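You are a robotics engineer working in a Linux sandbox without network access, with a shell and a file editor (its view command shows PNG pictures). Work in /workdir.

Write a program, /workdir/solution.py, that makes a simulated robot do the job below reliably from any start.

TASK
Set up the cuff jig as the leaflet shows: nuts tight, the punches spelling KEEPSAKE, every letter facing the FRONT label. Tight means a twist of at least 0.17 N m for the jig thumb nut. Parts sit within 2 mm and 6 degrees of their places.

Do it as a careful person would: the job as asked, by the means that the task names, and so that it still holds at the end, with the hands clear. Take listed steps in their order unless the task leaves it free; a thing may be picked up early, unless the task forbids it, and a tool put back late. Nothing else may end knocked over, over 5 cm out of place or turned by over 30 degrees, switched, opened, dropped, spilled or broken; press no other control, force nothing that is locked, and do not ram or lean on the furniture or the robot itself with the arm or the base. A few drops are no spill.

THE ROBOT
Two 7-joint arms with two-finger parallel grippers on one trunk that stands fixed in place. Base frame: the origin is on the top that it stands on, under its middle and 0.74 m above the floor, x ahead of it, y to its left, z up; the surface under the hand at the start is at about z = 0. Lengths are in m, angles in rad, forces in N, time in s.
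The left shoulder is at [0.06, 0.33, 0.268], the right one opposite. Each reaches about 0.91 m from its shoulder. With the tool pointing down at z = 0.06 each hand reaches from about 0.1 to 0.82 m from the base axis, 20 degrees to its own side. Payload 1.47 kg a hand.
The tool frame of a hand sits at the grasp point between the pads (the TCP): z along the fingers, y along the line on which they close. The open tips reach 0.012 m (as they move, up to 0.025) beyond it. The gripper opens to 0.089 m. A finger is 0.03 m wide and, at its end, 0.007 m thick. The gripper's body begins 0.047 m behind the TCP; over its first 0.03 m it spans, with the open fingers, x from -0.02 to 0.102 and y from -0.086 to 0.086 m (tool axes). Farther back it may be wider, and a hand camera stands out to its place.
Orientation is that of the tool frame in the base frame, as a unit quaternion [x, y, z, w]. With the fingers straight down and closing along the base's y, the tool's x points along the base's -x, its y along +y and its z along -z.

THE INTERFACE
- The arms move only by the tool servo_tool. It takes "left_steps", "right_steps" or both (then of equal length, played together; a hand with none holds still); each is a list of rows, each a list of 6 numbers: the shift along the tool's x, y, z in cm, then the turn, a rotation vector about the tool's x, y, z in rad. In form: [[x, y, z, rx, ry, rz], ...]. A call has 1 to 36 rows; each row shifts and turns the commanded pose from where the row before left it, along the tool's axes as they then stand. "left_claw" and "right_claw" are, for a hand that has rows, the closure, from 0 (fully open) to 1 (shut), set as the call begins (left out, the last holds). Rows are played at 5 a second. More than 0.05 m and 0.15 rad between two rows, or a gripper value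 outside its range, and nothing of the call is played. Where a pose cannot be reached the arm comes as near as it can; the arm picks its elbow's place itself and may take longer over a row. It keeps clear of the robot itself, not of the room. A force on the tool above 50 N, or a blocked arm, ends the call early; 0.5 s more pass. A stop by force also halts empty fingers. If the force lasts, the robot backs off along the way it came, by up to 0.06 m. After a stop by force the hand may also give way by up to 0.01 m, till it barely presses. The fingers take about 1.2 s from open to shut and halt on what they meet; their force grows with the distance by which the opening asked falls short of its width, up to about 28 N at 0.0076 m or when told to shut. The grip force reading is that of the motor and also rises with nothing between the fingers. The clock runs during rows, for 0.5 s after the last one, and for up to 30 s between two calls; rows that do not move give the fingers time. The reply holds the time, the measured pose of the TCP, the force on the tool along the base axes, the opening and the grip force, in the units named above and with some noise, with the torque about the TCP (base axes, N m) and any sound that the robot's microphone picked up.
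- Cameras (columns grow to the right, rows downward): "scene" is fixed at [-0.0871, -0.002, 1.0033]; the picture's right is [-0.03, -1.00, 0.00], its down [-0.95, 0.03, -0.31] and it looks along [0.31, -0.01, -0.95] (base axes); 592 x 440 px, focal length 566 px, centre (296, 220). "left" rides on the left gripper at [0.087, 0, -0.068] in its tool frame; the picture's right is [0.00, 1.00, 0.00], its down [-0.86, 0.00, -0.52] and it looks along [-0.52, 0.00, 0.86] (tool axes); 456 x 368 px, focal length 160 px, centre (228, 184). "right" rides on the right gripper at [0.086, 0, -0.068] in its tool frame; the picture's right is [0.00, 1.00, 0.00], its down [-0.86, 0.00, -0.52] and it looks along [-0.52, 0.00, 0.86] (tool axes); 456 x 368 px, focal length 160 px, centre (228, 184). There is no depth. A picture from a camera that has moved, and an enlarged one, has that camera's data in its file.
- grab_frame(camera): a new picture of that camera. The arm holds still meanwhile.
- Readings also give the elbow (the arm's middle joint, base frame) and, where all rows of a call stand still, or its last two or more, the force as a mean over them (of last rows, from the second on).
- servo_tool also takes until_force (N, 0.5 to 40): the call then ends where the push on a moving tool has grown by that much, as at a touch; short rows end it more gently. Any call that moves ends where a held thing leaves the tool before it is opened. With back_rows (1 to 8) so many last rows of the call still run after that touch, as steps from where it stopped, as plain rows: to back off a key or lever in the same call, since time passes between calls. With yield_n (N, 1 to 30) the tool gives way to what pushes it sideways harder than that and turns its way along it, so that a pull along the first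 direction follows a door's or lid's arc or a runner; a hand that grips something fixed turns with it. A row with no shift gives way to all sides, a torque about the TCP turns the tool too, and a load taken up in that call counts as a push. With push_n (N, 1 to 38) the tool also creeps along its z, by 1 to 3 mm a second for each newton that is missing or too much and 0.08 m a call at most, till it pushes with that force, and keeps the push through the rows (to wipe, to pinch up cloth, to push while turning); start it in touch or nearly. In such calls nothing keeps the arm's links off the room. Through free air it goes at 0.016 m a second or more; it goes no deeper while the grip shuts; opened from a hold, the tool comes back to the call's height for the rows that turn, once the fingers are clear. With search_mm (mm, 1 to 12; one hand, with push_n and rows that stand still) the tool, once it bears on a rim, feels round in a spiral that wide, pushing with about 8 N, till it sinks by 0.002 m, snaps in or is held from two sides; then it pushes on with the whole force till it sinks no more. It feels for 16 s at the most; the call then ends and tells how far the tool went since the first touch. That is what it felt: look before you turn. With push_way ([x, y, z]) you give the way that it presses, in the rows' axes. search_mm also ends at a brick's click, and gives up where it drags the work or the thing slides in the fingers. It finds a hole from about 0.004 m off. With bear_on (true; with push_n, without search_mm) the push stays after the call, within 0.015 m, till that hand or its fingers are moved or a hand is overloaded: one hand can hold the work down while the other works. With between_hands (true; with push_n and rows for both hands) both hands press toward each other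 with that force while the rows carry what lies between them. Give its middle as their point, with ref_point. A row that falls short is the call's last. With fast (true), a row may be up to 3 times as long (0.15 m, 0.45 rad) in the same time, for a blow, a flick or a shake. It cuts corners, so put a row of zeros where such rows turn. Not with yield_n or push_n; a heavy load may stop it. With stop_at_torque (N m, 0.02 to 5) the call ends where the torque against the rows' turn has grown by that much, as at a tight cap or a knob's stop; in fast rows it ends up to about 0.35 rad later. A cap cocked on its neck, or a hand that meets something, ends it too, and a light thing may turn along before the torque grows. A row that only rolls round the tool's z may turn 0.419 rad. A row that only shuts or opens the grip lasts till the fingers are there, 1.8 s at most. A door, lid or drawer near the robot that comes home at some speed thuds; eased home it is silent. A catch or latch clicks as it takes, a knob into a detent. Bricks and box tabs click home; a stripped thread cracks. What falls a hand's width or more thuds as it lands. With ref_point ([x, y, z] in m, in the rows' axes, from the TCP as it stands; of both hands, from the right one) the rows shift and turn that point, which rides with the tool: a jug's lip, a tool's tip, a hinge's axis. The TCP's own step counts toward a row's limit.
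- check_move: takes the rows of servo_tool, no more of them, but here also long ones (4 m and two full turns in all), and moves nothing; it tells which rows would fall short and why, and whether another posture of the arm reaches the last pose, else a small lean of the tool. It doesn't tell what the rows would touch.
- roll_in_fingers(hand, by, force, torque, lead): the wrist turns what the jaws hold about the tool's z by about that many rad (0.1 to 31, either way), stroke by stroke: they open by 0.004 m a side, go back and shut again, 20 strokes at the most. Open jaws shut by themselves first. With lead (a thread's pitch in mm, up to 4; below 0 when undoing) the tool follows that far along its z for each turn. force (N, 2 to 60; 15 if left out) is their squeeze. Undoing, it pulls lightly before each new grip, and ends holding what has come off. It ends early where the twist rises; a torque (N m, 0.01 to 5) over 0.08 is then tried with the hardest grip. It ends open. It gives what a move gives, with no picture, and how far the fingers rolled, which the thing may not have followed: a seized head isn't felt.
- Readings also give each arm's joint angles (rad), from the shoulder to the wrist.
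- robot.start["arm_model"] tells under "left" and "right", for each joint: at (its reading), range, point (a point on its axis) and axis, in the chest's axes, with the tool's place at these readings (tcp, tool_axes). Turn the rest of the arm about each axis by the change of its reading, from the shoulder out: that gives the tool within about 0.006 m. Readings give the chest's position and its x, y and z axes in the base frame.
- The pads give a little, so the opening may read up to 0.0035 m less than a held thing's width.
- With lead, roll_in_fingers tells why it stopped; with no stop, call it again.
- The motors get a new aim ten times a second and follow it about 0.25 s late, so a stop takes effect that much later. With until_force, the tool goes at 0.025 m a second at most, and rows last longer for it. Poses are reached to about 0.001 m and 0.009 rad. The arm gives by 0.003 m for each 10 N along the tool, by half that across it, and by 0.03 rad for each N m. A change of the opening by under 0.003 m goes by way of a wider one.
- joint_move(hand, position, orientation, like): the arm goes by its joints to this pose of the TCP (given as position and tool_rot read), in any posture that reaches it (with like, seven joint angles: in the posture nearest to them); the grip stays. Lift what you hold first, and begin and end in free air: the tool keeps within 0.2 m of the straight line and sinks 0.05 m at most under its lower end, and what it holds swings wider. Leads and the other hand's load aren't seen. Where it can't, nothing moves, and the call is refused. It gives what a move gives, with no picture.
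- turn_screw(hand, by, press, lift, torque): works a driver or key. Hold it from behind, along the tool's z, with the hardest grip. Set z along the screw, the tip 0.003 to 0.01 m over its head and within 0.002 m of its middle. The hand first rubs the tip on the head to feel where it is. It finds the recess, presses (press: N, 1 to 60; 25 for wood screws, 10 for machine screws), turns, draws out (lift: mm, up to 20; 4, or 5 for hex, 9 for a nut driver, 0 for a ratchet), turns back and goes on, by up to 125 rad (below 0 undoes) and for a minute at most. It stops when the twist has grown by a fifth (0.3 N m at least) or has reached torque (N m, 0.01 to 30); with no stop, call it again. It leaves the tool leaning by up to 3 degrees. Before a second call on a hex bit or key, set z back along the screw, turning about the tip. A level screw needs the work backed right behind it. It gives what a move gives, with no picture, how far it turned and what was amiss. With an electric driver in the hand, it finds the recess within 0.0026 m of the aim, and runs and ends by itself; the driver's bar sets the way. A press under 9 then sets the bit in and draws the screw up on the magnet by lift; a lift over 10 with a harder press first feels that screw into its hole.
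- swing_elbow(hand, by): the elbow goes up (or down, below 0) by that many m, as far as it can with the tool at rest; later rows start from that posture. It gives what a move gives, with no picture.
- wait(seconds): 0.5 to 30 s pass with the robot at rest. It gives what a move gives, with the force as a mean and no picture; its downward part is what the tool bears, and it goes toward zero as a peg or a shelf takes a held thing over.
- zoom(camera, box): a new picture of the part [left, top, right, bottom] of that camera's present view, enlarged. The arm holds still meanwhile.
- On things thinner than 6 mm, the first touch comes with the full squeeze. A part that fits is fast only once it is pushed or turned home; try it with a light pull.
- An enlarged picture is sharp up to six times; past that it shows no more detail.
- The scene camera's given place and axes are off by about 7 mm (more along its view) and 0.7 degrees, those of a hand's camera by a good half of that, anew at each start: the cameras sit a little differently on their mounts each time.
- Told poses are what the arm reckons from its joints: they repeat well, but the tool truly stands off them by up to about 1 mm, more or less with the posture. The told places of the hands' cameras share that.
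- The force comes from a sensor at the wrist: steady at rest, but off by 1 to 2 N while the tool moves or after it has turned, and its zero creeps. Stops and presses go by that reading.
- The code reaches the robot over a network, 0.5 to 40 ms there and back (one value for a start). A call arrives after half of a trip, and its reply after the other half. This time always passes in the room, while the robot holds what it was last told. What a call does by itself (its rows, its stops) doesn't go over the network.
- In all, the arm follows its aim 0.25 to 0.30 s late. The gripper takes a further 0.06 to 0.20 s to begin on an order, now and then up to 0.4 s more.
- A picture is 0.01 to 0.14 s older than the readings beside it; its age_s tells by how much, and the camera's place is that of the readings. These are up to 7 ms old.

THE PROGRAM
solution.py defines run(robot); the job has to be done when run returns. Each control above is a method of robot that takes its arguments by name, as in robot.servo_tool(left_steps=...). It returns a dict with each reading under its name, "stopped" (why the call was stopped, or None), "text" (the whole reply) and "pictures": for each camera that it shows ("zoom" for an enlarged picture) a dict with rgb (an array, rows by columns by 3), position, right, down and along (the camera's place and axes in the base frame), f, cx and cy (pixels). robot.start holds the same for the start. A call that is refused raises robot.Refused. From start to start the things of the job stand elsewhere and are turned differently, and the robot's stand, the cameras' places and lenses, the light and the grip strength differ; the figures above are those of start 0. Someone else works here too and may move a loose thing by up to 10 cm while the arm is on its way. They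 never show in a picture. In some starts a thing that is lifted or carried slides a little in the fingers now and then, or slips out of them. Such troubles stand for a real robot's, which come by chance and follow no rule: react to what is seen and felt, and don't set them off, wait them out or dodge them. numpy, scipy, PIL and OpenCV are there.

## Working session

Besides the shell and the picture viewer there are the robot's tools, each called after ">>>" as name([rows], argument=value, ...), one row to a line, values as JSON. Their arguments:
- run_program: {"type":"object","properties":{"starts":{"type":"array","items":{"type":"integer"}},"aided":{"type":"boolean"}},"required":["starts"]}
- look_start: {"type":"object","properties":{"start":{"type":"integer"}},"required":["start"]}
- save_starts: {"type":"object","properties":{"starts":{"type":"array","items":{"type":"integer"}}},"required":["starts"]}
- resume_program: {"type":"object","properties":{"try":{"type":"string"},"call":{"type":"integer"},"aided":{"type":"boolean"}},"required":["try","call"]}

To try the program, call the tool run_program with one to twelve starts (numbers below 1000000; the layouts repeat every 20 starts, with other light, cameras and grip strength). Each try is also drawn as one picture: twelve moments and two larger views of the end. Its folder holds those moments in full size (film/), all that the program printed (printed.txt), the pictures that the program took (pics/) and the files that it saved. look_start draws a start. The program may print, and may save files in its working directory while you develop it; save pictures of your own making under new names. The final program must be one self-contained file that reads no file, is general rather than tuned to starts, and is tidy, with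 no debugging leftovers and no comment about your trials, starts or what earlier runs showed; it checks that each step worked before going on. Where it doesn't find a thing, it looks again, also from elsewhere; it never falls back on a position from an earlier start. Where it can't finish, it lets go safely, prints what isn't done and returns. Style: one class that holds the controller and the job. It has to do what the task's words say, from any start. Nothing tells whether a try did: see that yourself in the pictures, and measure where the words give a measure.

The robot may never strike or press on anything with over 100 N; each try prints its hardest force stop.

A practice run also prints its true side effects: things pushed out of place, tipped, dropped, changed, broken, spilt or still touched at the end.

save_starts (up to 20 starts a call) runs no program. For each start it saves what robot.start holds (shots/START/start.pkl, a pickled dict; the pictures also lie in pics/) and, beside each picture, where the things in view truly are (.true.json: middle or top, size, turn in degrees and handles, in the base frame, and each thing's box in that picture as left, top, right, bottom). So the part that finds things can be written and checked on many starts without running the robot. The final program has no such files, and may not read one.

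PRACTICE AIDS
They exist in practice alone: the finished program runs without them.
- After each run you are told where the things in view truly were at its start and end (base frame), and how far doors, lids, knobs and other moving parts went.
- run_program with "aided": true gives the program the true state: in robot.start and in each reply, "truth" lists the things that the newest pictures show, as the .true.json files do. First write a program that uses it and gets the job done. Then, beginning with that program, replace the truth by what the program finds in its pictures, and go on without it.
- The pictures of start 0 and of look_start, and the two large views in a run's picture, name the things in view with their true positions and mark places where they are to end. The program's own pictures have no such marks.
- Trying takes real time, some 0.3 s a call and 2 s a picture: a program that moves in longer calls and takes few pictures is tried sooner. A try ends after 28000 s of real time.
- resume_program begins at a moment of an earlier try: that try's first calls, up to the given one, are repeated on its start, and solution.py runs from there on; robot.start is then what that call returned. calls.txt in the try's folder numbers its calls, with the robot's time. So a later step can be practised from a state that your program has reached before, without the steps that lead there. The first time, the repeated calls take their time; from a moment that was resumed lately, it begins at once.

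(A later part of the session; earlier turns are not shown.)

```bash
cd /workdir && cat src/b_vis.py
```

```text
# ---------------------------------------------------------------- pictures

DIRECTIONS = 12


def make_shot(picture, tool, mount, opening, grey):
    """A picture with its camera's pose, the log of its balanced colours and the hand's outline."""
    rgb = cv2.GaussianBlur(np.float32(picture["rgb"] / grey), (0, 0), 0.8)
    shot = Record(rgb=rgb, log=np.log(rgb + 12), tool=tool, camera=tool @ mount, opening=opening,
                  f=picture["f"], centre=np.array([picture["cx"], picture["cy"]]) - 0.5, maps={})
    shot.clear = np.pad(np.ones(rgb.shape[:2], np.uint8)[3:-3, 3:-3], 3)
    for box in hand_boxes(opening)[:7]:
        mask(shot, corners_of(box + [[-1, 1], [0, 0], [0, 1]]))
    return shot


def mask(shot, points):
    """Mark what lies behind points that ride with the tool as hidden; returns the shot."""
    if len(points):
        outline = project(shot, placed(shot.tool, points))
        cv2.fillConvexPoly(shot.clear, cv2.convexHull(np.int32(outline.clip(-9999, 9999))), 0)
    return shot


def project(shot, points):
    seen = (points - shot.camera[:3, 3]) @ shot.camera[:3, :3]
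    return shot.f * seen[..., :2] / seen[..., 2:].clip(5) + shot.centre


def rays(shot, pixels):
    flat = (pixels - shot.centre) / shot.f
    return unit(np.concatenate([flat, np.ones_like(flat[..., :1])], -1) @ shot.camera[:3, :3].T)


def on_level(shot, pixels, height):
    eye, ray = shot.camera[:3, 3], rays(shot, pixels)
    return eye + ray * (height - eye[2]) / ray[..., 2:].clip(max=-0.05)


def cell(shot, pixels):
    """Row and column indices; what lies outside the picture gets its border."""
    rows, columns = shot.clear.shape
    index = np.rint(pixels).clip(0, [columns - 1, rows - 1]).astype(int)
    return index[..., 1], index[..., 0]


def sample(image, pixels):
    return cv2.remap(image, np.float32(pixels), None, cv2.INTER_LINEAR, borderMode=cv2.BORDER_REPLICATE)


def in_sight(shot, points, scene):
    """Which points are in the picture and hidden neither by the hand nor by a (shape, pose)."""
    return (shot.clear[cell(shot, project(shot, points))] > 0) & ~screened(points, shot.camera[:3, 3], scene)


def ramp(value, low, high):
    return ((value - low) / (high - low)).clip(0, 1)


def colour_map(shot, colour):
    """How well each pixel suits a material, from 0 to 1."""
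    if colour not in shot.maps:
        red, green, blue = np.moveaxis(shot.log, -1, 0)
        warm, yellow = red - green, green - blue
        if colour == "dark":
            size = int(26 * shot.f / shot.camera[2, 3]) | 1
            disc = cv2.getStructuringElement(cv2.MORPH_RECT, (size, size))
            fit = ramp(cv2.morphologyEx(red.copy(), cv2.MORPH_BLACKHAT, disc), 0.1, 0.4) * ramp(warm, -0.3, -0.2)
        else:
            glare = ramp(shot.rgb[..., 1] / max(shot.rgb[..., 1].max(), 170), 0.7, 0.85)
            fit = {"steel": ramp(abs(red - blue), 0.45, 0.3),
                   "wood": ramp(yellow, 0.15, 0.3) * ramp(warm, 0.45, 0.35),
                   "blue": ramp(warm, -0.15, -0.35),
                   "brass": ramp(yellow - warm, 0.3, 0.5) * ramp(warm, -0.2, -0.1),
                   "copper": np.maximum(ramp(warm - yellow / 2, 0.04, 0.14) * ramp(yellow, -0.05, 0.05), 0.7 * glare),
                   }[colour]
        shot.maps[colour] = fit * shot.clear
    return shot.maps[colour]


def edge_map(shot):
    """For each direction, how near each pixel is to an edge that runs that way."""
    if "edges" not in shot.maps:
        smooth = cv2.GaussianBlur(shot.log, (0, 0), 0.7) * 1000
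        dx, dy = (cv2.Sobel(smooth, -1, i, 1 - i, scale=1 / 8) for i in (1, 0))
        size = np.hypot(dx, dy)
        floor = max(16, 2.5 * np.median(size.max(2)))
        edge = cv2.Canny(np.int16(dx), np.int16(dy), floor, 2 * floor, L2gradient=True) > 0
        angle = np.arctan2((2 * dx * dy).sum(2), (dx * dx - dy * dy).sum(2)) / 2 + np.pi / 2
        layers = []
        for way in np.arange(DIRECTIONS) * np.pi / DIRECTIONS:
            match = edge & (abs(np.sin(angle - way)) < 0.28)
            layers.append(cv2.distanceTransform(np.uint8(~match), cv2.DIST_L2, 3))
        shot.maps["edges"] = 1 / (1 + (np.array(layers) / max(2, 0.8 * shot.f / shot.camera[2, 3])) ** 2)
    return shot.maps["edges"]


def outline_of(shape):
    """Few edge samples of a shape's main body, each with the normals of its two faces."""
    rows = []
    for a, b in edges_of(shape.boxes[0]) if len(shape.boxes) else []:
        normals = [axis * np.sign(a - shape.boxes[0].mean(1)) for axis in np.eye(3)[a == b]]
        if norm(b - a) > 5:
            rows += [np.r_[row, *normals] for row in line(a, b, np.sqrt(norm(b - a)) * 1.3)]
    for x, radius, low, high in shape.rounds if shape is NUT else []:
        for z, side in ((low, -1), (high, 1)):
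            rows += [np.r_[row, UP * side, row[4], -row[3], 0] for row in circle(x, radius, z)[::2]]
    return np.array(rows)


def tint(shape, poses, shots):
    """Colour fit along the middle of a shape, less that on its worse side, for a stack of poses."""
    size = np.ptp(shape.bounds, axis=1)
    middle = shape.boxes[0].mean(1) if len(shape.boxes) else np.zeros(3)
    core = placed(poses, middle + np.outer(np.linspace(-0.4, 0.4, 7), np.diag(size)[size.argmax()]))
    fit, count = 0, 1
    for shot in shots:
        aside = unit(np.cross(core[:, -1] - core[:, 0], core[:, 3] - shot.camera[:3, 3])) * (0.7 * size[1] + 3)
        where = cell(shot, project(shot, core + np.multiply.outer([0, -1, 1], aside[:, None])))
        fit = fit + colour_map(shot, shape.colour)[where].sum(-1)
        count = count + shot.clear[where].sum(-1)
    inside, *beside = fit / count
    return inside if shape is JIG else (inside - 0.5 * np.max(beside, 0)).clip(0)


def coppery(pose, shot):
    """The share of a blank at this pose that shows copper's own colour rather than glare."""
    red, green, blue = shot.log[cell(shot, project(shot, placed(pose, line([-75, 0, 1], [75, 0, 1])[:, :3])))].T
    return np.mean((red - green - (green - blue) / 2 > 0.07) & (green - blue > 0.1))


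def rate(shape, poses, shots):
    """Rough agreement of a stack of poses with the pictures, from 0 to 1."""
    rows = outline_of(shape)
    fit, count = 0, 0
    for shot in shots:
        seen = inv(shot.camera) @ poses
        points = placed(seen, rows[:, :3])
        way, first, second = (rows[:, i:i + 3] @ seen[:, :3, :3].swapaxes(1, 2) for i in (3, 6, 9))
        first, second = (first * points).sum(-1) < 0, (second * points).sum(-1) < 0
        weight = (first ^ second) + 0.4 * (first & second)
        flat = points[..., :2] / points[..., 2:].clip(5)
        way = way[..., :2] - flat * way[..., 2:]
        layer = np.rint(np.arctan2(way[..., 1], way[..., 0]) / np.pi * DIRECTIONS).astype(int) % DIRECTIONS
        where = cell(shot, flat * shot.f + shot.centre)
        fit = fit + (weight * np.where(shot.clear[where], edge_map(shot)[(layer, *where)], 0.35)).sum(1)
        count = count + weight.sum(1)
    return fit / count * (0.5 + 0.5 * tint(shape, poses, shots))


def segments(shot, colour):
    """End pixels of the straight edges that border on a material."""
    found = [np.zeros((0, 2, 2))]
    for channel in (0, 2):
        image = np.uint8(ramp(shot.log[..., channel], 2.8, 5.6) * 255)
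        lines = cv2.createLineSegmentDetector(quant=1.0).detect(image)[0]
        if lines is not None:
            found.append(lines.reshape(-1, 2, 2))
    ends = np.concatenate(found)
    near = cv2.dilate(colour_map(shot, colour), np.ones((7, 7)))
    ends = ends[near[cell(shot, ends.mean(1))] > 0.4]
    return ends[np.argsort(-norm(ends[:, 1] - ends[:, 0], axis=1))[:120]]


def edge_guesses(shape, shots, floor):
    """Poses that put a long edge of a boxy shape on a straight edge in the pictures."""
    size = np.ptp(shape.boxes[0], axis=1)
    found = [(shot, segments(shot, shape.colour)) for shot in shots]
    lines = [on_level(shot, ends, floor + size.min()) for shot, ends in found]
    for (one, ends), (other, others) in combinations(found, 2):
        eye, ray, sight = one.camera[:3, 3], rays(one, ends), rays(other, others)
        normal = unit(np.cross(sight[:, 0], sight[:, 1]))
        depth = (normal @ (other.camera[:3, 3] - eye))[:, None, None] / (np.einsum("jk,iek->jie", normal, ray) + 1e-9)
        points = eye + depth[..., None] * ray
        miss = norm(project(other, points.mean(2)) - others.mean(1)[:, None], axis=-1)
        lines.append(points[miss < 0.4 * norm(others[:, 1] - others[:, 0], axis=1)[:, None]])
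    lines = np.concatenate(lines)
    share = norm(lines[:, 1] - lines[:, 0], axis=1) / size.max()
    sound = (share > 0.3) & (share < 1.2) & (abs(lines[..., 2] - floor - 55) < 70).all(1)
    lines = lines[sound][np.argsort(abs(share[sound] - 1))[:250]]
    lines = np.concatenate([lines, lines[:, ::-1]])
    if not len(lines):
        return np.zeros((0, 4, 4))
    rails = [edge for edge in edges_of(shape.boxes[0]) if norm(edge[1] - edge[0]) > size.max() - 1]
    rails = np.array([rails[0], rails[0][::-1]] if shape is PUNCH else rails)
    rolls = range(0, 360, 15) if size[1] < 1.5 * size.min() else (-20, 0, 20) if shape is BLANK else [0]
    rolls = frame(turn=np.outer(rolls, [1, 0, 0]))
    mates = (rolls[:, None] @ inv(along(rails[:, 0], rails[:, 1]))).reshape(-1, 4, 4)
    return (along(lines[:, 0], lines[:, 1])[:, None] @ mates).reshape(-1, 4, 4)


def blob_guesses(shape, shots, floor):
    """Poses of a small round shape, at any lean and height, behind each patch of its colour."""
    leans = [lean * np.array([np.cos(a), np.sin(a), 0]) for lean in (45, 90, 135) for a in np.arange(12) * np.pi / 6]
    turns, places = frame(turn=leans + [[0, 0, 0], [180, 0, 0]]), [np.zeros((0, 3))]
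    for shot in shots:
        patches = np.uint8(colour_map(shot, shape.colour) > 0.5)
        _, _, stats, middles = cv2.connectedComponentsWithStats(patches)
        area = stats[1:, cv2.CC_STAT_AREA] * (shot.camera[2, 3] / shot.f) ** 2
        for height in range(0, 80, 7) if len(shots) > 1 else [9]:
            places.append(on_level(shot, middles[1:][(area > 80) & (area < 1800)], floor + height))
    return (frame(np.vstack(places))[:, None] @ turns).reshape(-1, 4, 4)


def distinct(poses, scores, count, distance, angle):
    """Indices of the best poses that differ from each other."""
    order, kept = np.argsort(-scores), []
    while len(order) and len(kept) < count:
        kept.append(order[0])
        shift, turn = apart(poses[order[0]], poses[order])
        order = order[(shift > distance) | (turn > angle)]
    return kept


def nudged(poses, steps, axes):
    """Poses shifted, and turned about their own origins, by steps given in the axes."""
    moved = frame(turn=steps[..., 3:] @ axes.T) @ poses
    moved[..., :3, 3] = poses[..., :3, 3] + steps[..., :3] @ axes.T
    return moved


def climb(shape, poses, shots, spread, axes=np.eye(3), tries=40, rounds=5):
    """Improve each pose by ever smaller random steps; returns poses and their scores."""
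    random, rows = np.random.default_rng(0), np.arange(len(poses))
    for scale in 0.65 ** np.arange(rounds):
        steps = random.normal(size=(len(poses), tries, 6)) * spread * scale
        steps *= random.random(steps.shape) < 0.6
        steps[:, 0] = 0
        tried = nudged(poses[:, None], steps, axes)
        scores = rate(shape, tried.reshape(-1, 4, 4), shots).reshape(-1, tries)
        poses = tried[rows, scores.argmax(1)]
    return poses, scores.max(1)


def measure(shot, shape, pose, reach, scene=()):
    """Look across each visible edge of a shape, about reach mm far, for the edge in the picture."""
    eye = shot.camera[:3, 3]
    rows, own_eye = [shape.edges], placed(inv(pose), [eye])[0]
    for x, radius, low, high in shape.rounds:
        towards = own_eye[:2] - [x, 0]
        for side in SIDES:
            angle = np.arctan2(towards[1], towards[0]) + side * np.arccos(min(radius / norm(towards), 1))
            foot = [x + radius * np.cos(angle), radius * np.sin(angle)]
            rows.append(line(foot + [low], foot + [high]))
    rows = np.vstack(rows)
    points, way = placed(pose, rows[:, :3]), rows[:, 3:] @ pose[:3, :3].T
    visible = in_sight(shot, points, [(shape, pose), *scene])
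    visible &= norm(np.cross(unit(points - eye), way), axis=1) > 0.25
    points, way = points[visible], way[visible]
    if not len(points):
        return Record(points=points, normals=points, offsets=np.zeros(0), found=np.zeros(0, bool))
    pixels = project(shot, points)
    run = unit(project(shot, points + 0.1 * way) - pixels)
    across = run[:, ::-1] * [-1, 1]
    size = (points - eye) @ shot.camera[:3, 2] / shot.f
    width = max(reach / np.median(size), 1.5)
    steps = np.arange(-int(2.5 * width) - 2, int(2.5 * width) + 3)
    comb = pixels[:, None] + across[:, None] * steps[:, None]
    profile = np.mean([sample(shot.rgb, comb + k * run[:, None]) for k in range(-2, 3)], 0)
    slope, steps = norm(profile[:, 2:] - profile[:, :-2], axis=2), steps[2:-2]
    left, here, right = slope[:, :-2], slope[:, 1:-1], slope[:, 2:]
    peak = (here >= left) & (here > right) & (here > 4 + 0.04 * profile[:, 2:-2].mean(2))
    best = np.arange(len(points)), (peak * np.sqrt(here) * np.exp(-0.5 * (steps / width) ** 2)).argmax(1)
    fine = 0.5 * (left - right)[best] / (left - 2 * here + right)[best].clip(max=-1e-6)
    normals = np.c_[across, -(across * (pixels - shot.centre)).sum(1) / shot.f] @ shot.camera[:3, :3].T
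    return Record(points=points, normals=normals, offsets=(steps[best[1]] + fine.clip(-1, 1)) * size, found=peak[best])


def leverage(edges, origin, axes):
    """How a small shift and turn about the origin moves each measured edge."""
    return np.c_[edges.normals @ axes, np.radians(np.cross(edges.points - origin, edges.normals)) @ axes]


def robust_step(slopes, offsets, reach, leeway, so_far):
    """Least squares that discounts stray edges and keeps the total step near its leeway."""
    step, stiffness = np.zeros(len(so_far)), (max(reach, 0.6) / np.asarray(leeway, float)) ** 2
    for scale in np.geomspace(1, 0.35, 8) * reach:
        weight = 1 / (1 + ((offsets - slopes @ step) / scale) ** 2)
        step = np.linalg.solve(slopes.T @ (slopes * weight[:, None]) + np.diag(stiffness),
                               slopes.T @ (weight * offsets) - stiffness * so_far)
    return step


def fit(members, pose, shots, leeway=(9, 9, 9, 9, 9, 9), axes=np.eye(3), scene=(), reach=2.0, anchor=None):
    """Fit a rigid group of (shape, pose in the group); returns its pose and the share of edges met.

    The leeway counts from the anchor, or else from the pose at which the fit begins.
    """
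    anchor = pose if anchor is None else anchor
    total = np.r_[(pose - anchor)[:3, 3] @ axes, turn_of(pose @ inv(anchor)) @ axes]
    for reach in np.geomspace(reach, 0.4, 6):
        group = [(shape, pose @ place) for shape, place in members]
        edges = [measure(shot, *member, reach, [*group, *scene]) for shot in shots for member in group]
        found = np.concatenate([e.found for e in edges])
        slopes = np.vstack([leverage(e, pose[:3, 3], axes) for e in edges])[found]
        offsets = np.concatenate([e.offsets for e in edges])[found]
        step = robust_step(slopes, offsets, reach, leeway, total)
        pose, total = nudged(pose, step, axes), total + step
    return pose, np.sum(abs(offsets - slopes @ step) < 0.5) / max(len(found), 25)


def detect(shape, shots, floor, allowed=None, count=12):
    """The likeliest rough poses of a shape anywhere in the pictures, best first, with scores."""
    poses = (blob_guesses if shape is NUT else edge_guesses)(shape, shots, floor)
    tints = tint(shape, poses, shots)
    poses = poses[np.argsort(-tints)[:min(12000, np.sum(tints > 0.25))]]
    poses = poses[allowed(poses)] if allowed and len(poses) else poses
    if not len(poses):
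        return poses, np.zeros(0)
    scores = np.concatenate([rate(shape, poses[i:i + 2000], shots) for i in range(0, len(poses), 2000)])
    turn = np.degrees(3 / np.ptp(shape.bounds))
    spread = np.array([2, 2, 2, turn, turn, turn]) * ([1, 1, 0.5, 0, 0, 1] if len(shots) == 1 else 1)
    poses, scores = climb(shape, poses[distinct(poses, scores, 40, 3, 20)], shots, spread)
    scores = scores * allowed(poses) if allowed else scores
    best = [i for i in distinct(poses, scores, count, 3, 20) if scores[i] > 0.2]
    return poses[best], scores[best]


def fit_mount(shots, guesses, scene=()):
    """The camera's true place on the hand and the jig's pose, from views of the jig and the fingers."""
    corners = corners_of(JIG.boxes[0])
    wanted = [project(shot, placed(guess, corners)) for shot, guess in zip(shots, guesses)]

    def adopt(x):
        mount = nudged(MOUNT, x[:6], np.eye(3))
        for shot in shots:
            shot.camera = shot.tool @ mount
        return mount, nudged(guesses[0], x[6:], np.eye(3))

    def misses(x):
        points = placed(adopt(x)[1], corners)
        return np.r_[np.ravel([project(shot, points) for shot in shots]) - np.ravel(wanted), x / leeway]

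    leeway = np.array([4, 4, 4, 0.7, 0.7, 0.7, 20, 20, 20, 0.15, 0.15, 5])
    total = least_squares(misses, np.zeros(12)).x
    for reach in np.geomspace(2, 0.4, 10):
        (mount, jig), slopes, offsets = adopt(total), [], []
        for shot in shots:
            on_jig = measure(shot, JIG, jig, reach, [(shape, jig @ place) for shape, place in scene])
            whole = Record(**{**vars(shot), "clear": np.pad(np.ones_like(shot.clear)[3:-3, 3:-3], 3)})
            on_hand = measure(whole, finger_shape(shot.opening), shot.tool, 1.5 * reach)
            for edges, moves in ((on_jig, 1), (on_hand, 0)):
                slopes.append(np.c_[-leverage(edges, shot.camera[:3, 3], shot.tool[:3, :3]),
                                    moves * leverage(edges, jig[:3, 3], np.eye(3))][edges.found])
                offsets.append(edges.offsets[edges.found])
        total += robust_step(np.vstack(slopes), np.concatenate(offsets), reach, leeway, total)
    return adopt(total)


def patch(shot, pose, half_x, half_y):
    """Brightness of a flat piece of surface seen square on, at 4 pixels a mm."""
    x, y = np.meshgrid(np.arange(-half_x, half_x + 0.1, 0.25), np.arange(half_y, -half_y - 0.1, -0.25))
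    return sample(shot.rgb, project(shot, placed(pose, np.dstack([x, y, 0 * x])))).mean(2)


def chamfer_evidence(pose, shots):
    """Above zero if close pictures show the slots' chamfers on the +z side of a bar, below if on its -z."""
    evidence = 0
    for shot, side in product(shots, SIDES):
        face = pose @ frame(turn=[90 - 90 * side, 0, 0])
        offset = shot.camera[:3, 3] - face[:3, 3]
        if unit(offset) @ face[:3, 2] > 0.42 and norm(offset) < 0.35 * shot.f:
            edges = measure(shot, CHAMFERS, face, 0.3)
            evidence += side * np.sum((edges.found & (abs(edges.offsets) < 0.5)) - 0.5)
    return evidence


def glyph(strokes):
    image = np.zeros((35, 35), np.uint8)
    lines = [np.int32((np.reshape(stroke, (-1, 2)) * [4, -4] + 17) * 16) for stroke in strokes]
    return cv2.GaussianBlur(np.float32(cv2.polylines(image, lines, False, 255, 4, cv2.LINE_AA, 4)), (0, 0), 1.5)


GLYPHS = {
    "K": glyph([(-2, -2.8, -2, 2.8), (2, 2.8, -1.2, 0, 2.3, -2.8)]),
    "E": glyph([(1.9, 2.75, -1.6, 2.75, -1.6, -2.75, 1.9, -2.75), (-1.6, 0.1, 1.6, 0.1)]),
    "P": glyph([(-1.7, -2.8, -1.7, 2.75, 1, 2.75, 2.1, 1.9, 2.1, 0.6, 1, -0.3, -1.7, -0.3)]),
    "S": glyph([(1.6, 2.5, 0, 2.9, -1.5, 2.3, -1.7, 1, 0, 0.1, 1.8, -0.9, 1.6, -2.3, 0, -2.9, -1.8, -2.4)]),
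    "A": glyph([(-2.5, -2.8, 0, 2.8, 2.5, -2.8), (-1.7, -1.5, 1.7, -1.5)])}
LETTER_FACES = np.array([frame([0, 0, 35]), frame([0, -5, 25.8], [90, 0, 0]) @ np.diag([1.15, 1.15, 1, 1])])


def lettering(pose, shots, scene=()):
    """For each letter, the evidence that it is on a punch's head and on its -y side, and its best match."""
    evidence, best = np.zeros((2, len(GLYPHS)))
    for shot, face in product(shots, pose @ LETTER_FACES):
        facing = unit(shot.camera[:3, 3] - face[:3, 3]) @ face[:3, 2]
        if facing > 0.2 and in_sight(shot, placed(face, square(0, 1.5, 1.5, 0)), scene).all():
            seen = patch(shot, face, 5.25, 5.25)
            match = np.array([cv2.matchTemplate(seen, g, cv2.TM_CCOEFF_NORMED).max() for g in GLYPHS.values()])
            match *= ramp(seen[6:-6, 6:-6].std(), 1.5, 4)
            evidence, best = evidence + (match - 0.5).clip(0), np.maximum(best, match)
    return dict(zip(GLYPHS, zip(evidence, best)))


def read_punch(pose, shots, scene=()):
    """A punch's letter, or None if in doubt, and its pose turned so that the lettered side is its -y."""
    readings = [(*found, letter, turned) for turned in pose @ QUARTER_TURNS
                for letter, found in lettering(turned, shots, scene).items()]
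    (evidence, match, letter, turned), rival = sorted(readings, key=lambda reading: -reading[0])[:2]
    return letter if match > 0.7 and evidence > rival[0] + 0.12 else None, turned


def fit_held(part, expected, shots, scene):
    """The pose of a part in the fingers, where it may have slid down or, less likely, pivoted.

    The camera lies in the plane of the pads, so mainly letters and edges across that plane tell.
    """
    axes, members, leeway = shots[0].tool[:3, :3], [(part.shape, np.eye(4))], (0.8, 0.1, 0.8, 0.1, 1.2, 0.2)
    down = unit(axes[2, 1] * axes[:, 1] - UP)

    def merit(pose):
        evidence = 25 * min(lettering(pose, shots, scene)[part.letter][0], 0.22) if part.letter else 0
        for shot in shots:
            edges = measure(shot, part.shape, pose, 0.4, scene)
            telling = ramp(norm(edges.normals @ axes[:, ::2], axis=1), 0.05, 0.5)
            evidence += telling @ (edges.found * ramp(abs(edges.offsets), 0.8, 0.3) - 0.4)
        shift = (pose - expected)[:3, 3]
        drop = max(shift @ down, 0)
        return evidence - 0.1 * drop - 1.5 * norm(np.r_[shift - drop * down, apart(pose, expected)[1]])

    def best(guesses):
        poses = [fit(members, pose, shots, leeway, axes, scene, 1, anchor)[0] for pose, anchor in guesses]
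        return max(poses, key=merit)

    others, scores = climb(part.shape, np.array([expected] * 24), shots, np.array([6, 0, 6, 0, 8, 0]), axes)
    pose = best([(frame(drop * down) @ expected, None) for drop in range(0, 25, 2)]
                + list(product(others[distinct(others, scores, 4, 1.5, 3)], [None, expected])))
    nearby = [(frame(shift * axis) @ pose, None) for shift in (-2, 2) for axis in axes.T[::2]]
    return max(pose, best(nearby), key=merit)
```

```bash
cd /workdir && cat src/a_geo.py src/c_plan.py; cat build.sh; cat src/z_dev.py
```

```text
"""Set up the cuff jig: blank, guide bar, two tight thumb nuts, punches that spell KEEPSAKE.

Lengths are in mm, turns in degrees, poses are 4x4 matrices in the base frame.  Things are
found by matching the edges of their shapes in pictures of the working hand's camera.
"""
from functools import cache
from itertools import chain, combinations, islice, product
from types import SimpleNamespace as Record

import cv2
import numpy as np
from numpy.linalg import inv, norm
from scipy.optimize import least_squares
from scipy.spatial.transform import Rotation

WORD = "KEEPSAKE"
TWIST = 0.25  # N m, safely over the 0.17 N m that counts as tight
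UP = np.array([0.0, 0.0, 1.0])
SIDES = (-1, 1)


# ---------------------------------------------------------------- poses

def frame(shift=(0, 0, 0), turn=(0, 0, 0)):
    """Pose, or stack of poses, from a shift and a rotation vector."""
    shift, turn = np.broadcast_arrays(np.asarray(shift, float), np.radians(turn))
    pose = np.tile(np.eye(4), shift.shape[:-1] + (1, 1))
    axes = Rotation.from_rotvec(turn.reshape(-1, 3).copy()).as_matrix()
    pose[..., :3, :3] = axes.reshape(shift.shape + (3,))
    pose[..., :3, 3] = shift
    return pose


def yawed(degrees):
    return frame(turn=np.multiply.outer(degrees, UP))


QUARTER_TURNS = yawed([0, 90, 180, 270])


def raised(pose, height):
    return frame(UP * height) @ pose


def placed(pose, points):
    """Points (n x 3) given in a pose's frame, for one pose or a stack."""
    return np.asarray(points, float) @ pose[..., :3, :3].swapaxes(-1, -2) + pose[..., None, :3, 3]


def turn_of(pose):
    return Rotation.from_matrix(pose[..., :3, :3]).as_rotvec(degrees=True)


def apart(a, b):
    """Distance and angle between two poses."""
    return norm(a[..., :3, 3] - b[..., :3, 3], axis=-1), norm(turn_of(inv(a) @ b), axis=-1)


def second(pair):
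    return pair[1]


def unit(vectors):
    return vectors / (norm(vectors, axis=-1, keepdims=True) + 1e-12)


def along(start, end):
    """Frame at start with its x towards end and its y level."""
    pose = frame(start)
    x = unit(np.subtract(end, start))
    y = unit(np.cross(UP + [0, 1e-6, 0], x))
    pose[..., :3, :3] = np.stack([x, y, np.cross(x, y)], -1)
    return pose


def downward(position, yaw, pitch=0):
    """Tool pose with the fingers down; a positive pitch turns the camera more downward."""
    return frame(position, UP * yaw) @ frame(turn=[0, 180 + pitch, 0])


# ---------------------------------------------------------------- shapes

def line(a, b, step=3.0):
    """Samples (point, direction) of a straight edge."""
    a, b = np.array(a, float), np.array(b, float)
    count = int(np.clip(norm(b - a) / step, 3, 24))
    share = (np.arange(count)[:, None] + 1) / (count + 1)
    return np.c_[a + share * (b - a), np.tile(unit(b - a), (count, 1))]


def loop(corners, step=3.0):
    return np.vstack([line(a, b, step) for a, b in zip(corners, np.roll(corners, 1, 0))])


def square(x, half_x, half_y, z):
    return np.array([[x + i * half_x, j * half_y, z] for i, j in ((-1, -1), (1, -1), (1, 1), (-1, 1))])


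def circle(x, radius, z):
    angle = np.linspace(0, 2 * np.pi, int(8 + 2 * radius), endpoint=False)
    cos, sin, zero = np.cos(angle), np.sin(angle), 0 * angle
    return np.c_[x + radius * cos, radius * sin, z + zero, -sin, cos, zero]


def rounded(half_x, half_y, radius, z):
    """Samples of the outline of a rectangle with round corners."""
    corners, inner = circle(0, radius, z), np.array([half_x, half_y]) - radius
    corners[:, :2] += np.sign(corners[:, :2].round(3)) * inner
    sides = loop(square(0, half_x, half_y, z))
    return np.vstack([corners, sides[(abs(sides[:, :2]) < inner).any(1)]])


def corners_of(box):
    return np.array(list(product(*box)))


def edges_of(box):
    return [(a, b) for a, b in combinations(corners_of(box), 2) if np.sum(a != b) == 1]


def skin(box, step=3.0):
    """Points all over the faces of a box."""
    axes = [np.linspace(low, high, int((high - low) / step) + 2) for low, high in box]
    grid = np.stack(np.meshgrid(*axes), -1).reshape(-1, 3)
    return grid[(grid[..., None] == np.array(box)).any((1, 2))]


def as_boxes(rows):
    return np.sort(np.array(rows, float).reshape(-1, 3, 2))


def make_shape(colour, boxes=(), rounds=(), marks=(), step=3.0):
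    """A solid of boxes (x0, x1, y0, y1, z0, z1) and upright cylinders (x, radius, z0, z1)."""
    boxes = as_boxes(boxes)
    edges = [line(a, b, step) for box in boxes for a, b in edges_of(box)]
    edges += [circle(x, radius, z) for x, radius, *ends in rounds for z in ends]
    points = [skin(box) for box in boxes]
    points += [circle(x, radius, z)[:, :3] for x, radius, *ends in rounds for z in np.linspace(*ends, 8)]
    points = np.vstack(points + [mark[:, :3] for mark in marks])
    return Record(colour=colour, boxes=boxes, rounds=rounds, edges=np.vstack(edges + list(marks)),
                  points=points, bounds=np.c_[points.min(0), points.max(0)])


# The jig's x runs along the word, its y away from the FRONT label, its z up from its foot.
STUDS = (-92, 92)
SLOTS = 14 * (np.arange(len(WORD)) - 3.5)
RACK_STANDS = frame(list(product((-51, -17, 17, 51), (-30, 30), [39])))
JIG = make_shape(
    "steel",
    [(-107.6, 107.6, -29.5, 29.5, 0, 17.5), (-76, 76, -6.7, 6.7, 17.4, 27)]
    + [(76 * s, 81 * s, -12.5, 12.5, 17.4, 31) for s in SIDES]
    + [(64 * s, 76 * s, 8.75 * t, 12.5 * t, 17.4, 31) for s in SIDES for t in SIDES],
    [(x, 10, 17.5, 33.5) for x in STUDS] + [(x, 3, 33.5, 66) for x in STUDS],
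    [circle(x, 2, 67) for x in STUDS])
RACK = make_shape("wood", [(-74.2, 74.2, -53.2, 53.2, 0, 22)])
BLANK = make_shape("copper", [(-75, 75, -8, 8, -1, 1)])
BLANK.edges = np.vstack([rounded(75, 8, 5, z) for z in SIDES])
BAR = make_shape(
    "blue", [(-106, 106, -13, 13, -10, 10)],
    marks=[circle(x, 3.7, 10 * s) for x in STUDS for s in SIDES]
    + [loop(square(x, 5.35, 5.35, 10 * s)) for x in SLOTS for s in SIDES])
CHAMFERS = make_shape("blue", marks=[loop(square(x, 6.6, 6.6, 10)) for x in SLOTS])
NUT = make_shape("brass", rounds=[(0, 11.75, -2, 7), (0, 7, -7, -2)],
                 marks=[circle(0, 3.25, 7 * s) for s in SIDES])
PUNCH = make_shape(
    "dark", [(-4.9, 4.9, -4.9, 4.9, -26.8, 35)], step=2.0,
    marks=[loop(square(0, 3.3, 3.3, -35))]
    + [line(a, b) for a, b in zip(square(0, 3.3, 3.3, -35), square(0, 4.9, 4.9, -26.8))])


def fingertip(opening):
    """How far the finger tips reach beyond the TCP."""
    return np.sqrt(55 ** 2 - (opening / 2 - 8.935) ** 2) - 30.04


def hand_boxes(opening):
    """The hand in its tool frame: finger plates, their backs, links, body and, last, the camera."""
    half, tip = opening / 2, fingertip(opening)
    return as_boxes(
        [(-16, 16, s * half, s * (half + 7), tip - 60, tip) for s in SIDES]
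        + [(-11, 11, s * half, s * (half + 14.5), tip - 60, tip - 7) for s in SIDES]
        + [(-16, 16, s * half, s * max(half + 42, 64), -60, tip - 45) for s in SIDES]
        + [(-22, 22, -72, 72, -76, -46), (-55, 42, -72, 72, -140, -76), (-48, 48, -48, 48, -260, -140),
           (30, 120, -25, 25, -160, -52)])


def finger_shape(opening):
    """Edges of the finger plates that the hand's own camera sees."""
    ends = [((15, 1.5, -1.6), (15, 7, -1.6), 0.7), ((15, 7.55, -2), (15, 7.7, -16), 1.5),
            ((-14, 0.35, -1), (14, 0.35, -1), 2), ((-14, 0, -1), (-14, -0.5, -30), 2)]
    corner = np.array([0, opening / 2, fingertip(opening)])
    edges = [line((corner + a) * [1, s, 1], (corner + b) * [1, s, 1], step) for a, b, step in ends for s in SIDES]
    return make_shape("dark", marks=edges)


# The camera's nominal place in the tool frame; its axes are right, down and along the view.
MOUNT = frame([86.6, 0, -67.4], [0, -31.165, 0]) @ yawed(90)


def blocked(points, eye, boxes, rounds=(), slack=0.2):
    """Which points are hidden from the eye by the solids, each shrunk by the slack."""
    ray = eye - points
    ray = np.where(abs(ray) < 1e-9, 1e-9, ray)
    hidden = np.zeros(len(points), bool)
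    for box in boxes:
        a, b = (box[:, 0] + slack - points) / ray, (box[:, 1] - slack - points) / ray
        hidden |= np.minimum(a, b).max(1).clip(0) < np.maximum(a, b).min(1).clip(max=1)
    for x, radius, low, high in rounds:
        offset, length = points[:, :2] - [x, 0], (ray[:, :2] ** 2).sum(1)
        middle = -(offset * ray[:, :2]).sum(1) / length
        spread = np.sqrt((middle ** 2 - ((offset ** 2).sum(1) - (radius - slack) ** 2) / length).clip(0))
        a, b = (low + slack - points[:, 2]) / ray[:, 2], (high - slack - points[:, 2]) / ray[:, 2]
        enter = np.maximum(middle - spread, np.minimum(a, b)).clip(0)
        hidden |= enter < np.minimum(middle + spread, np.maximum(a, b))
    return hidden


def screened(points, eye, scene):
    """Which points are hidden from the eye by any (shape, pose) of the scene."""
    hidden = np.zeros(len(points), bool)
    for shape, pose in scene:
        local = placed(inv(pose), np.vstack([points, eye]))
        hidden |= blocked(local[:-1], local[-1], shape.boxes, shape.rounds)
    return hidden


def distance_to(boxes, points):
    """Distance of points (... x 3) from the nearest box; negative inside."""
    result = np.full(points.shape[:-1], np.inf)
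    for box in boxes:
        beyond = abs(points - box.mean(1)) - np.ptp(box, axis=1) / 2
        result = np.minimum(result, beyond.max(-1))
    return result


# ---------------------------------------------------------------- grasps and room

def pads(depths, offsets, pitches=range(0, 360, 15)):
    """Ways to lay the pads on a spot: their pitch, how far the tips pass it, how far off their middle it is."""
    return {(pitch, depth, offset): depths[depth] + offsets[offset]
            for pitch, depth, offset in product(pitches, depths, offsets)}


def handling(shape, closings, spots, ways, **traits):
    """Give a shape its traits and its grasps, which are tool poses in its frame.

    A grasp combines a closing (turn of the closing axis from y, width), a spot and a way to lay
    the pads on it.  Spots and ways are dictionaries of their costs.
    """
    rows = np.array([[*turn, *spot, pitch, -offset, 0, depth - fingertip(width), width, spots[spot] + cost]
                     for (turn, width), spot, ((pitch, depth, offset), cost) in product(closings, spots, ways.items())])
    poses = frame(rows[:, 3:6], rows[:, :3]) @ frame(turn=np.outer(rows[:, 6], [0, 1, 0])) @ frame(rows[:, 7:10])
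    hull = np.vstack([line(a, b, 8)[:, :3] for a, b in edges_of(shape.bounds)])
    sound = distance_to(hand_boxes(30)[6:], placed(inv(poses), hull)).min(1) > 6
    # Held far from its middle, a part pivots under its weight unless the pads lie square on it.
    sound &= (abs(rows[:, 3]) <= 40) | (rows[:, 6] % 90 == 0)
    vars(shape).update(traits, grasps=poses[sound], widths=rows[sound, 10], costs=rows[sound, 11])


def turns(*vectors):
    return frame(turn=vectors)


ON_RIM = frame(turn=[90, 0, 0]) @ yawed(np.arange(0, 360, 30))

# entry: how deep a part goes into its seat; short: how far above it the part may be let go;
# alike: turns that change nothing; mistakes: poses that pictures confuse; stances: ways to
# stand it on the mat, the most useful first.
handling(BLANK, [(UP * yaw, 16) for yaw in (0, 180)],
         {(x, 0, 0): abs(x) / 20 for x in (0, -20, 20, -40, 40)},
         pads({7: 0, 4.5: 0.3}, {0: 0}) | pads({1: 3}, {-15: 0, 15: 0}, (150, 160, 200, 210)),
         entry=4.0, short=1.3, alike=yawed([0, 180]), mistakes=frame([[0, 0, -2], [0, 0, 2]]),
         stances=[turns([0, 0, 0])])
handling(BAR, [(UP * yaw, 26) for yaw in (0, 180)] + [((90 * s, 0, 0), 20) for s in SIDES],
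         {(x, 0, 0): abs(x) / 20 for x in range(-80, 81, 20)}, pads({5: 0, 1: 0.7, -3: 2}, {0: 0}),
         entry=33.0, short=2.5, alike=yawed([0, 180]), mistakes=turns([90, 0, 0]),
         stances=[turns([0, 0, 0]), turns([0, 90, 0], [0, -90, 0]), turns([180, 0, 0], [90, 0, 0], [-90, 0, 0])])
handling(NUT, [(UP * yaw, 23.4) for yaw in range(0, 360, 15)],
         {(0, 0, 2.5): 0}, pads({6: 0, 3: 0.5, 0: 1.5}, {0: 0, -6: 0.5, 6: 0.5, -11: 1.5, 11: 1.5}),
         entry=7.0, short=3.0, alike=yawed(np.arange(0, 360, 30)), mistakes=frame([[0, 0, 5]], [180, 0, 0]),
         stances=[turns([0, 0, 0]), np.vstack([ON_RIM, raised(ON_RIM, 7)]), turns([180, 0, 0])])
handling(PUNCH, [(UP * yaw, 10) for yaw in range(0, 360, 90)],
         {(0, 0, 25): 0, (0, 0, 10): 0.6, (0, 0, -5): 1.5},
         pads({10: 0, 4: 0.5, 0.5: 1, -2: 2.5}, {0: 0, -10: 0.3, 10: 0.3}),
         entry=25.0, short=6.0, alike=yawed([0]), mistakes=frame([[0, 0, 8.2]], [180, 0, 0]),
         stances=[frame(turn=[90, 0, 0]) @ QUARTER_TURNS])

MAP_CORNER, MAP_SIZE = np.array([-100, -850]), np.array([1000, 1600])


def map_cell(points):
    """Indices into a map of the table, which has cells of 1 mm."""
    index = (np.rint(points[..., :2]).astype(int) - MAP_CORNER).clip(0, MAP_SIZE - 1)
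    return index[..., 0], index[..., 1]


def headroom(heights, poses, points):
    """How far the points, given in the poses' frames, stay above a height map."""
    where = placed(poses, points)
    return (where[..., 2] - heights[map_cell(where)]).min()


@cache
def hand_skin(width, gap):
    """Points on the fingers, from shut on a part to a gap beside it, and on the rest of the hand."""
    shut, opened = hand_boxes(width), hand_boxes(min(width + 2 * gap, 89))
    boxes = np.stack([np.minimum(shut, opened)[..., 0], np.maximum(shut, opened)[..., 1]], -1)
    return np.vstack([skin(box, 4) for box in boxes[:4]]), np.vstack([skin(box, 12) for box in boxes[4:]])


def leaning(tools):
    """The cost of each tool pose's lean: infinite if it is too much or puts the hand into the table."""
    corners = np.vstack([corners_of(box) for box in hand_boxes(70)[6:]] + [square(0, 16, 5, fingertip(70))])
    tilt = np.degrees(np.arccos(-tools[..., 2, 2].clip(-1, 1)))
    bottom = (tools[..., 2, :3] @ corners.T).min(-1) + tools[..., 2, 3]
    return np.where((tilt < 80) & (bottom > 0) & (abs(tools[..., 2, 1]) < 0.72), (tilt / 25) ** 2, np.inf)


def dead_end_test(shape, price, holders):
    """A test of a pose: the grasps that would take the part from there to any of the holders have no room."""
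    def possible(pose, index):
        return price(pose @ shape.grasps[index], shape.widths[index]) < np.inf

    @cache
    def suits_holder(index):
        return any(possible(holder, index) for holder in holders)

    def test(pose):
        costs = shape.costs + leaning(pose @ shape.grasps) + leaning(holders[0] @ shape.grasps)
        likely = np.flatnonzero(costs < costs.min() + 4)
        return len(likely) > 0 and not any(suits_holder(index) and possible(pose, index) for index in likely)
    return test


def backed(tool, distance):
    """The tool drawn upward in the plane of its pads."""
    return frame(distance * unit(UP - tool[2, 1] * tool[:3, 1])) @ tool


def levelled(pose, axes, limit=6):
    """The pose with those of its axes that are nearly level made level."""
    for axis in axes:
        slope = np.degrees(np.arcsin(pose[2, axis].clip(-1, 1)))
        if abs(slope) < limit:
            pose = nudged(pose, np.r_[0, 0, 0, slope * unit(np.cross(UP, pose[:3, axis]))], np.eye(3))
    return pose


def target(plan):
    """Where a plan takes its part."""
    return plan.base.pose @ plan.place if plan.base else plan.place


def make_thing(name, shape, base=None, seat=(0, 0, 0), letter=None):
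    """A thing of the job; a part has its seat on a base."""
    return Record(name=name, shape=shape, base=base, seat=frame(seat), letter=letter,
                  pose=None, mounted=False, tight=False, tries=0)


#!/bin/sh
# build.sh final | dev [scenario file]
cd /workdir
cat src/a_geo.py src/b_vis.py src/c_plan.py src/d_job.py > solution.py
[ "$1" = dev ] && cat src/z_dev.py $2 >> solution.py
python3 -c "import time;t=time.time();import solution;print('import ok',round(time.time()-t,1))"


# ================= development harness =================
import pickle, time, traceback, zlib
np.set_printoptions(precision=1, suppress=True, linewidth=200)
LOG = None
def six(T): return np.r_[T[:3, 3], turn_of(T)]
def ypr(T):
    return np.r_[T[:3, 3], Rotation.from_matrix((T @ frame(turn=[0, 180, 0]))[:3, :3]).as_euler('ZYX', degrees=True)]
def log(*a):
    print(*a, file=LOG, flush=True)
class Recorder:
    def __init__(s, robot):
        s.r, s.start, s.Refused, s.n, s.truth = robot, robot.start, robot.Refused, 0, []
        s.f = open('rec.pkl', 'wb'); pickle.dump(robot.start, s.f)
    def __getattr__(s, name):
        def call(**kw):
            s.n += 1
            try: out = getattr(s.r, name)(**kw)
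            except s.Refused as e:
                pickle.dump((name, kw, str(e)), s.f); log('   ', s.n, name, 'REFUSED', e, np.round(kw.get('position', 0), 3).tolist()); raise
            pickle.dump((name, kw, out), s.f); s.f.flush()
            if name != 'zoom':
                h = kw.get('hand') or [k for k in kw if k.endswith('_steps')][0][:-6]
                T = frame(1000 * np.array(out[h + '_position']), Rotation.from_quat(out[h + '_tool_rot']).as_rotvec(degrees=True))
                extra = {k: v for k, v in out.items() if k[:4] not in ('left', 'righ', 'ches', 'text', 'trut', 'pict', 'stop', 't')}
                log('     .', s.n, name[:5], h[0], 't', out['t'], ypr(T), 'w', round(1000 * out[h + '_gripper_width'], 1), 'F', out[h + '_force'], *(['T', out[h + '_torque'], 'q', out[h + '_joint angles']] if name[:4] == 'roll' or out['stopped'] else []), out['stopped'] or '', {k: v for k, v in extra.items() if k[:4] != 'head'} or '', 'SEARCH' if 'search_mm' in kw else '')
            else: s.truth = out.get('truth') or []; log('     .', s.n, 'zoom')
            return out
        return call
NAMES = dict(steel='cuff jig', copper='copper cuff blank', blue='blue guide bar', brass='jig thumb nut', dark='cuff punch', wood='')
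def err(job, shape, pose):
    c = [t for t in job.robot.truth if t['name'] == NAMES[shape.colour]]
    if not c or pose is None: return ''
    t = min(c, key=lambda t: norm(np.array(t['centre']) * 1000 - pose[:3, 3]))
    return 'ERR %s tilt %s/%.1f' % (pose[:3, 3] - np.array(t['centre']) * 1000 + UP * 33.5 * (shape is JIG), t['tilt'], np.degrees(np.arccos(min(1, pose[2, 2]))))
_fit = fit
QS = []
def fit(*a, **k):
    out = _fit(*a, **k); QS.append(round(float(out[1]), 2)); return out
_ce, _rp = chamfer_evidence, read_punch
def chamfer_evidence(*a):
    out = _ce(*a); QS.insert(0, ('chamfer', float(out))); return out
def read_punch(*a):
    out = _rp(*a); QS.insert(0, out[0]); return out
def show(v):
    if isinstance(v, np.ndarray): return six(v) if v.shape == (4, 4) else v if v.size < 8 else '..'
    if isinstance(v, Record): return v.name if hasattr(v, 'name') else ('grasp', six(v.grasp), v.base and v.base.name, six(v.place)) if hasattr(v, 'grasp') else '.'
    if isinstance(v, (list, tuple)): return '[%d]' % len(v)
    return v
def hook(name):
    f = getattr(CuffJigJob, name)
    def g(self, *a, **k):
        big = name in ('mount', 'tighten', 'survey', 'locate', 'review')
        if name in ('mount', 'tighten'): pickle.dump(snapshot(self), open('snap_%d.pkl' % self.robot.n, 'wb'))
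        if big: log('>>', name, *[show(v) for v in a[:1]], 'call', self.robot.n)
        del QS[:]; t = time.process_time()
        old = a[1].grasp if name == 'sight' else None
        out = f(self, *a, **k)
        more = ''
        if name in ('recognise', 'track'): more = err(self, a[0].shape, out)
        if name == 'sight': more = 'slid %s %s' % (six(inv(old) @ a[1].grasp @ inv(old)) * 0 + np.r_[inv(out[0])[:3, 3] - inv(old)[:3, 3], turn_of(inv(out[0]) @ old)], err(self, a[0].shape, self.tool @ inv(out[0])))
        if name == 'calibrate': more = '%s %s' % (self.mounts[self.hand][:3, 3] - MOUNT[:3, 3], err(self, JIG, self.jig.pose))
        if name == 'read_rack': more = [p.letter for p in self.punches if p.pose is not None]
        if name == 'seated': more = six(inv(a[0].base.pose @ a[0].seat) @ a[0].pose)
        if name == 'settle': more = np.r_[self.tool[:3, 3] - a[0][:3, 3], turn_of(self.tool @ inv(a[0]))]
        if not big: log('  ', name, *[show(v) for v in a[:1] if name != 'settle'], '->', show(out), QS[:14] or '', more, 'cpu %.1f' % (time.process_time() - t))
        del QS[:]
        return out
    g.__name__ = name
    setattr(CuffJigJob, name, g)
def snapshot(job):
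    return dict(hand=job.hand, mounts=job.mounts, grey=job.grey, floor=job.floor, wall=job.wall,
                maps=zlib.compress(pickle.dumps((np.uint16(job.ground.round()), np.uint8(job.room > 0)))),
                things=[(t.pose, t.mounted, t.tight) for t in [job.jig, job.rack, *job.parts]])
def restore(job, s):
    job.hand, job.mounts, job.grey, job.floor = s['hand'], s['mounts'], s['grey'], s['floor']
    job.wall = s.get('wall', np.inf)
    g, r = pickle.loads(zlib.decompress(s['maps'])); job.ground = np.float32(g); job.room = cv2.distanceTransform(r, cv2.DIST_L2, 3)
    for t, v in zip([job.jig, job.rack, *job.parts], s['things']): t.pose, t.mounted, t.tight = v
for _n in 'mount tighten survey locate review recognise track sight calibrate read_rack seated glimpsed settle plan pick carry put lower screw find_front drag plan_drag lay_down'.split():
    if hasattr(CuffJigJob, _n): hook(_n)
def scenario(job):
    job.run()
def run(robot):
    global LOG
    LOG = open('log.txt', 'w')
    for h in ('left', 'right'):
        if h not in robot.start.setdefault('pictures', {}): robot.start['pictures'][h] = robot.grab_frame(camera=h)['pictures'][h]
    job = CuffJigJob(Recorder(robot))
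    try: scenario(job)
    except Exception: log(traceback.format_exc()); print(traceback.format_exc()[-600:])
    log('END', job.state['t'], [(p.name, p.mounted) for p in job.parts if not p.mounted], [n.tight for n in job.nuts])
```

```bash
cd /workdir && wc -l runs/032_start102/calls.txt && awk 'NR%40==0' runs/032_start102/calls.txt | head -60; ls runs/032_start102/pics | head -5; ls runs/032_start102/pics | tail -3; cat runs/032_start102/pics/$(ls runs/032_start102/pics | grep json | tail -1); cat mkres.py; cat sm.sh lg.sh; cat off.py | head -60
```

```text
1072 runs/032_start102/calls.txt
40 71.2 s zoom
80 149.1 s zoom
120 211.3 s joint_move
160 284.3 s servo_tool
200 362.5 s servo_tool
240 441.7 s servo_tool
280 500.0 s servo_tool
320 579.2 s zoom
360 656.5 s servo_tool
400 721.3 s zoom
440 797.3 s joint_move
480 1007.6 s servo_tool
520 1238.2 s joint_move
560 1301.2 s servo_tool
600 1380.0 s zoom
640 1448.5 s zoom
680 1529.2 s joint_move
720 1604.8 s zoom
760 1681.5 s servo_tool
800 1759.7 s joint_move
840 1841.1 s joint_move
880 1916.2 s joint_move
920 1985.8 s joint_move
960 2065.9 s joint_move
1000 2147.6 s joint_move
1040 2222.2 s zoom
000_left.json
000_left.png
000_right.json
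000_right.png
000_scene.json
997_zoom.png
999_zoom.json
999_zoom.png
{"position": [0.4116, -0.213, 0.2257], "right": [0.3133, -0.9496, 0.0036], "down": [-0.8132, -0.2664, 0.5174], "along": [-0.4904, -0.165, -0.8557], "f": 554.0, "cx": 226.3, "cy": 298.6, "age_s": 0.029}import sys,base64,os
run,n,code=sys.argv[1:4]
b=base64.b64encode(open(f'runs/{run}/snap_{n}.pkl','rb').read())
open('src/s_res.py','w').write(f"import base64\ndef P(*v): return frame(v[:3], v[3:])\ndef scenario(job):\n    restore(job, pickle.loads(base64.b64decode({b!r})))\n"+''.join('    '+l+'\n' for l in code.split('\n')))
os.system('./build.sh dev src/s_res.py')
#!/bin/sh
# sm.sh run... : one-line summary of steps and anomalies
for r in "$@"; do echo "== $r: $(grep -E '^>> (mount|tighten)' /workdir/runs/$r/log.txt | sed -E 's/>> mount //; s/>> tighten /T-/; s/ call /@/; s/punch /p/; s/ \(.\)//; s/ nut//; s/guide //' | tr '\n' ' ') $(grep '^END' /workdir/runs/$r/log.txt | cut -c1-60)"
grep -n -E '(pick|glimpsed|screw|seated) .*-> False|(put|recognise|track|plan|sight) .*-> None|drag|lay_down|REFUSED|Error' /workdir/runs/$r/log.txt | sed -E 's/ cpu [0-9.]+//; s/ +/ /g' | cut -c1-${W:-130} | head -${N:-12}; done
#!/bin/sh
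# lg.sh run from-pattern [to-pattern] : condensed log
sed -n "/$2/,/${3:-^END}/p" /workdir/runs/$1/log.txt | grep -v -E "zoom$" | sed -E 's/ cpu [0-9.]+//; s/ +/ /g; s/array//g; s/\{.head pan, tilt.: \[[^]]*\]//; s/ T \[[^]]*\] q \[[^]]*\]//; s/stopped in row ([0-9]+) \(([a-z]+) hand\): the force on the tool changed.*/TOUCH \1/'
import pickle,glob,time,sys,os,zlib,re
exec(''.join(open('/workdir/src/'+f).read() for f in ('a_geo.py','b_vis.py','c_plan.py','d_job.py')))
exec(''.join(open('/workdir/dv.py').readlines()[2:]))
from rp import recs
_z=open('/workdir/src/z_dev.py').read()
exec(_z[_z.index('def snapshot'):_z.index('for _n in')])
OLD=int(os.environ.get('OLD',0))
def behind(p): return frame(1000*np.array(p['position']),Rotation.from_matrix(np.c_[p['right'],p['down'],p['along']]).as_rotvec(degrees=True))@inv(MOUNT)
class Run:
        s.path=path; s.R=recs(path); s.job=CuffJigJob(Record(start=s.R[0][2]))
        s.snaps=sorted(int(re.findall(r'snap_(\d+)',f)[0]) for f in glob.glob(path+'/snap_*.pkl'))
        if s.snaps: s.at(s.snaps[-1])
    def at(s,n):
        k=max([m for m in s.snaps if m<=n] or s.snaps[:1]); restore(s.job,pickle.load(open(f'{s.path}/snap_{k}.pkl','rb')))
        s.job.state=s.state(n); return s.job
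    def state(s,n):
        while s.R[n][0]=='zoom' or isinstance(s.R[n][2],str): n-=1
        return s.R[n][2]
    def shot(s,n):
        name,kw,out=s.R[n]; j=s.job; h=kw['camera']; p=out['pictures']['zoom']
        T=behind(p); T[:3,3]=1000*np.array(s.state(n)[h+'_position']) if not OLD else T[:3,3]+1000*np.array(s.R[0][2][h+'_position'])-behind(s.R[0][2]['pictures'][h])[:3,3]; t=make_shot(p,T,j.mounts[h],1000*s.state(n)[h+'_gripper_width'],j.grey); t.truth=out.get('truth'); t.n=n; return t
    def shots(s,a,b): return [s.shot(n) for n in range(a,b+1) if s.R[n][0]=='zoom']
def P(*v): return frame(v[:3],v[3:])
```

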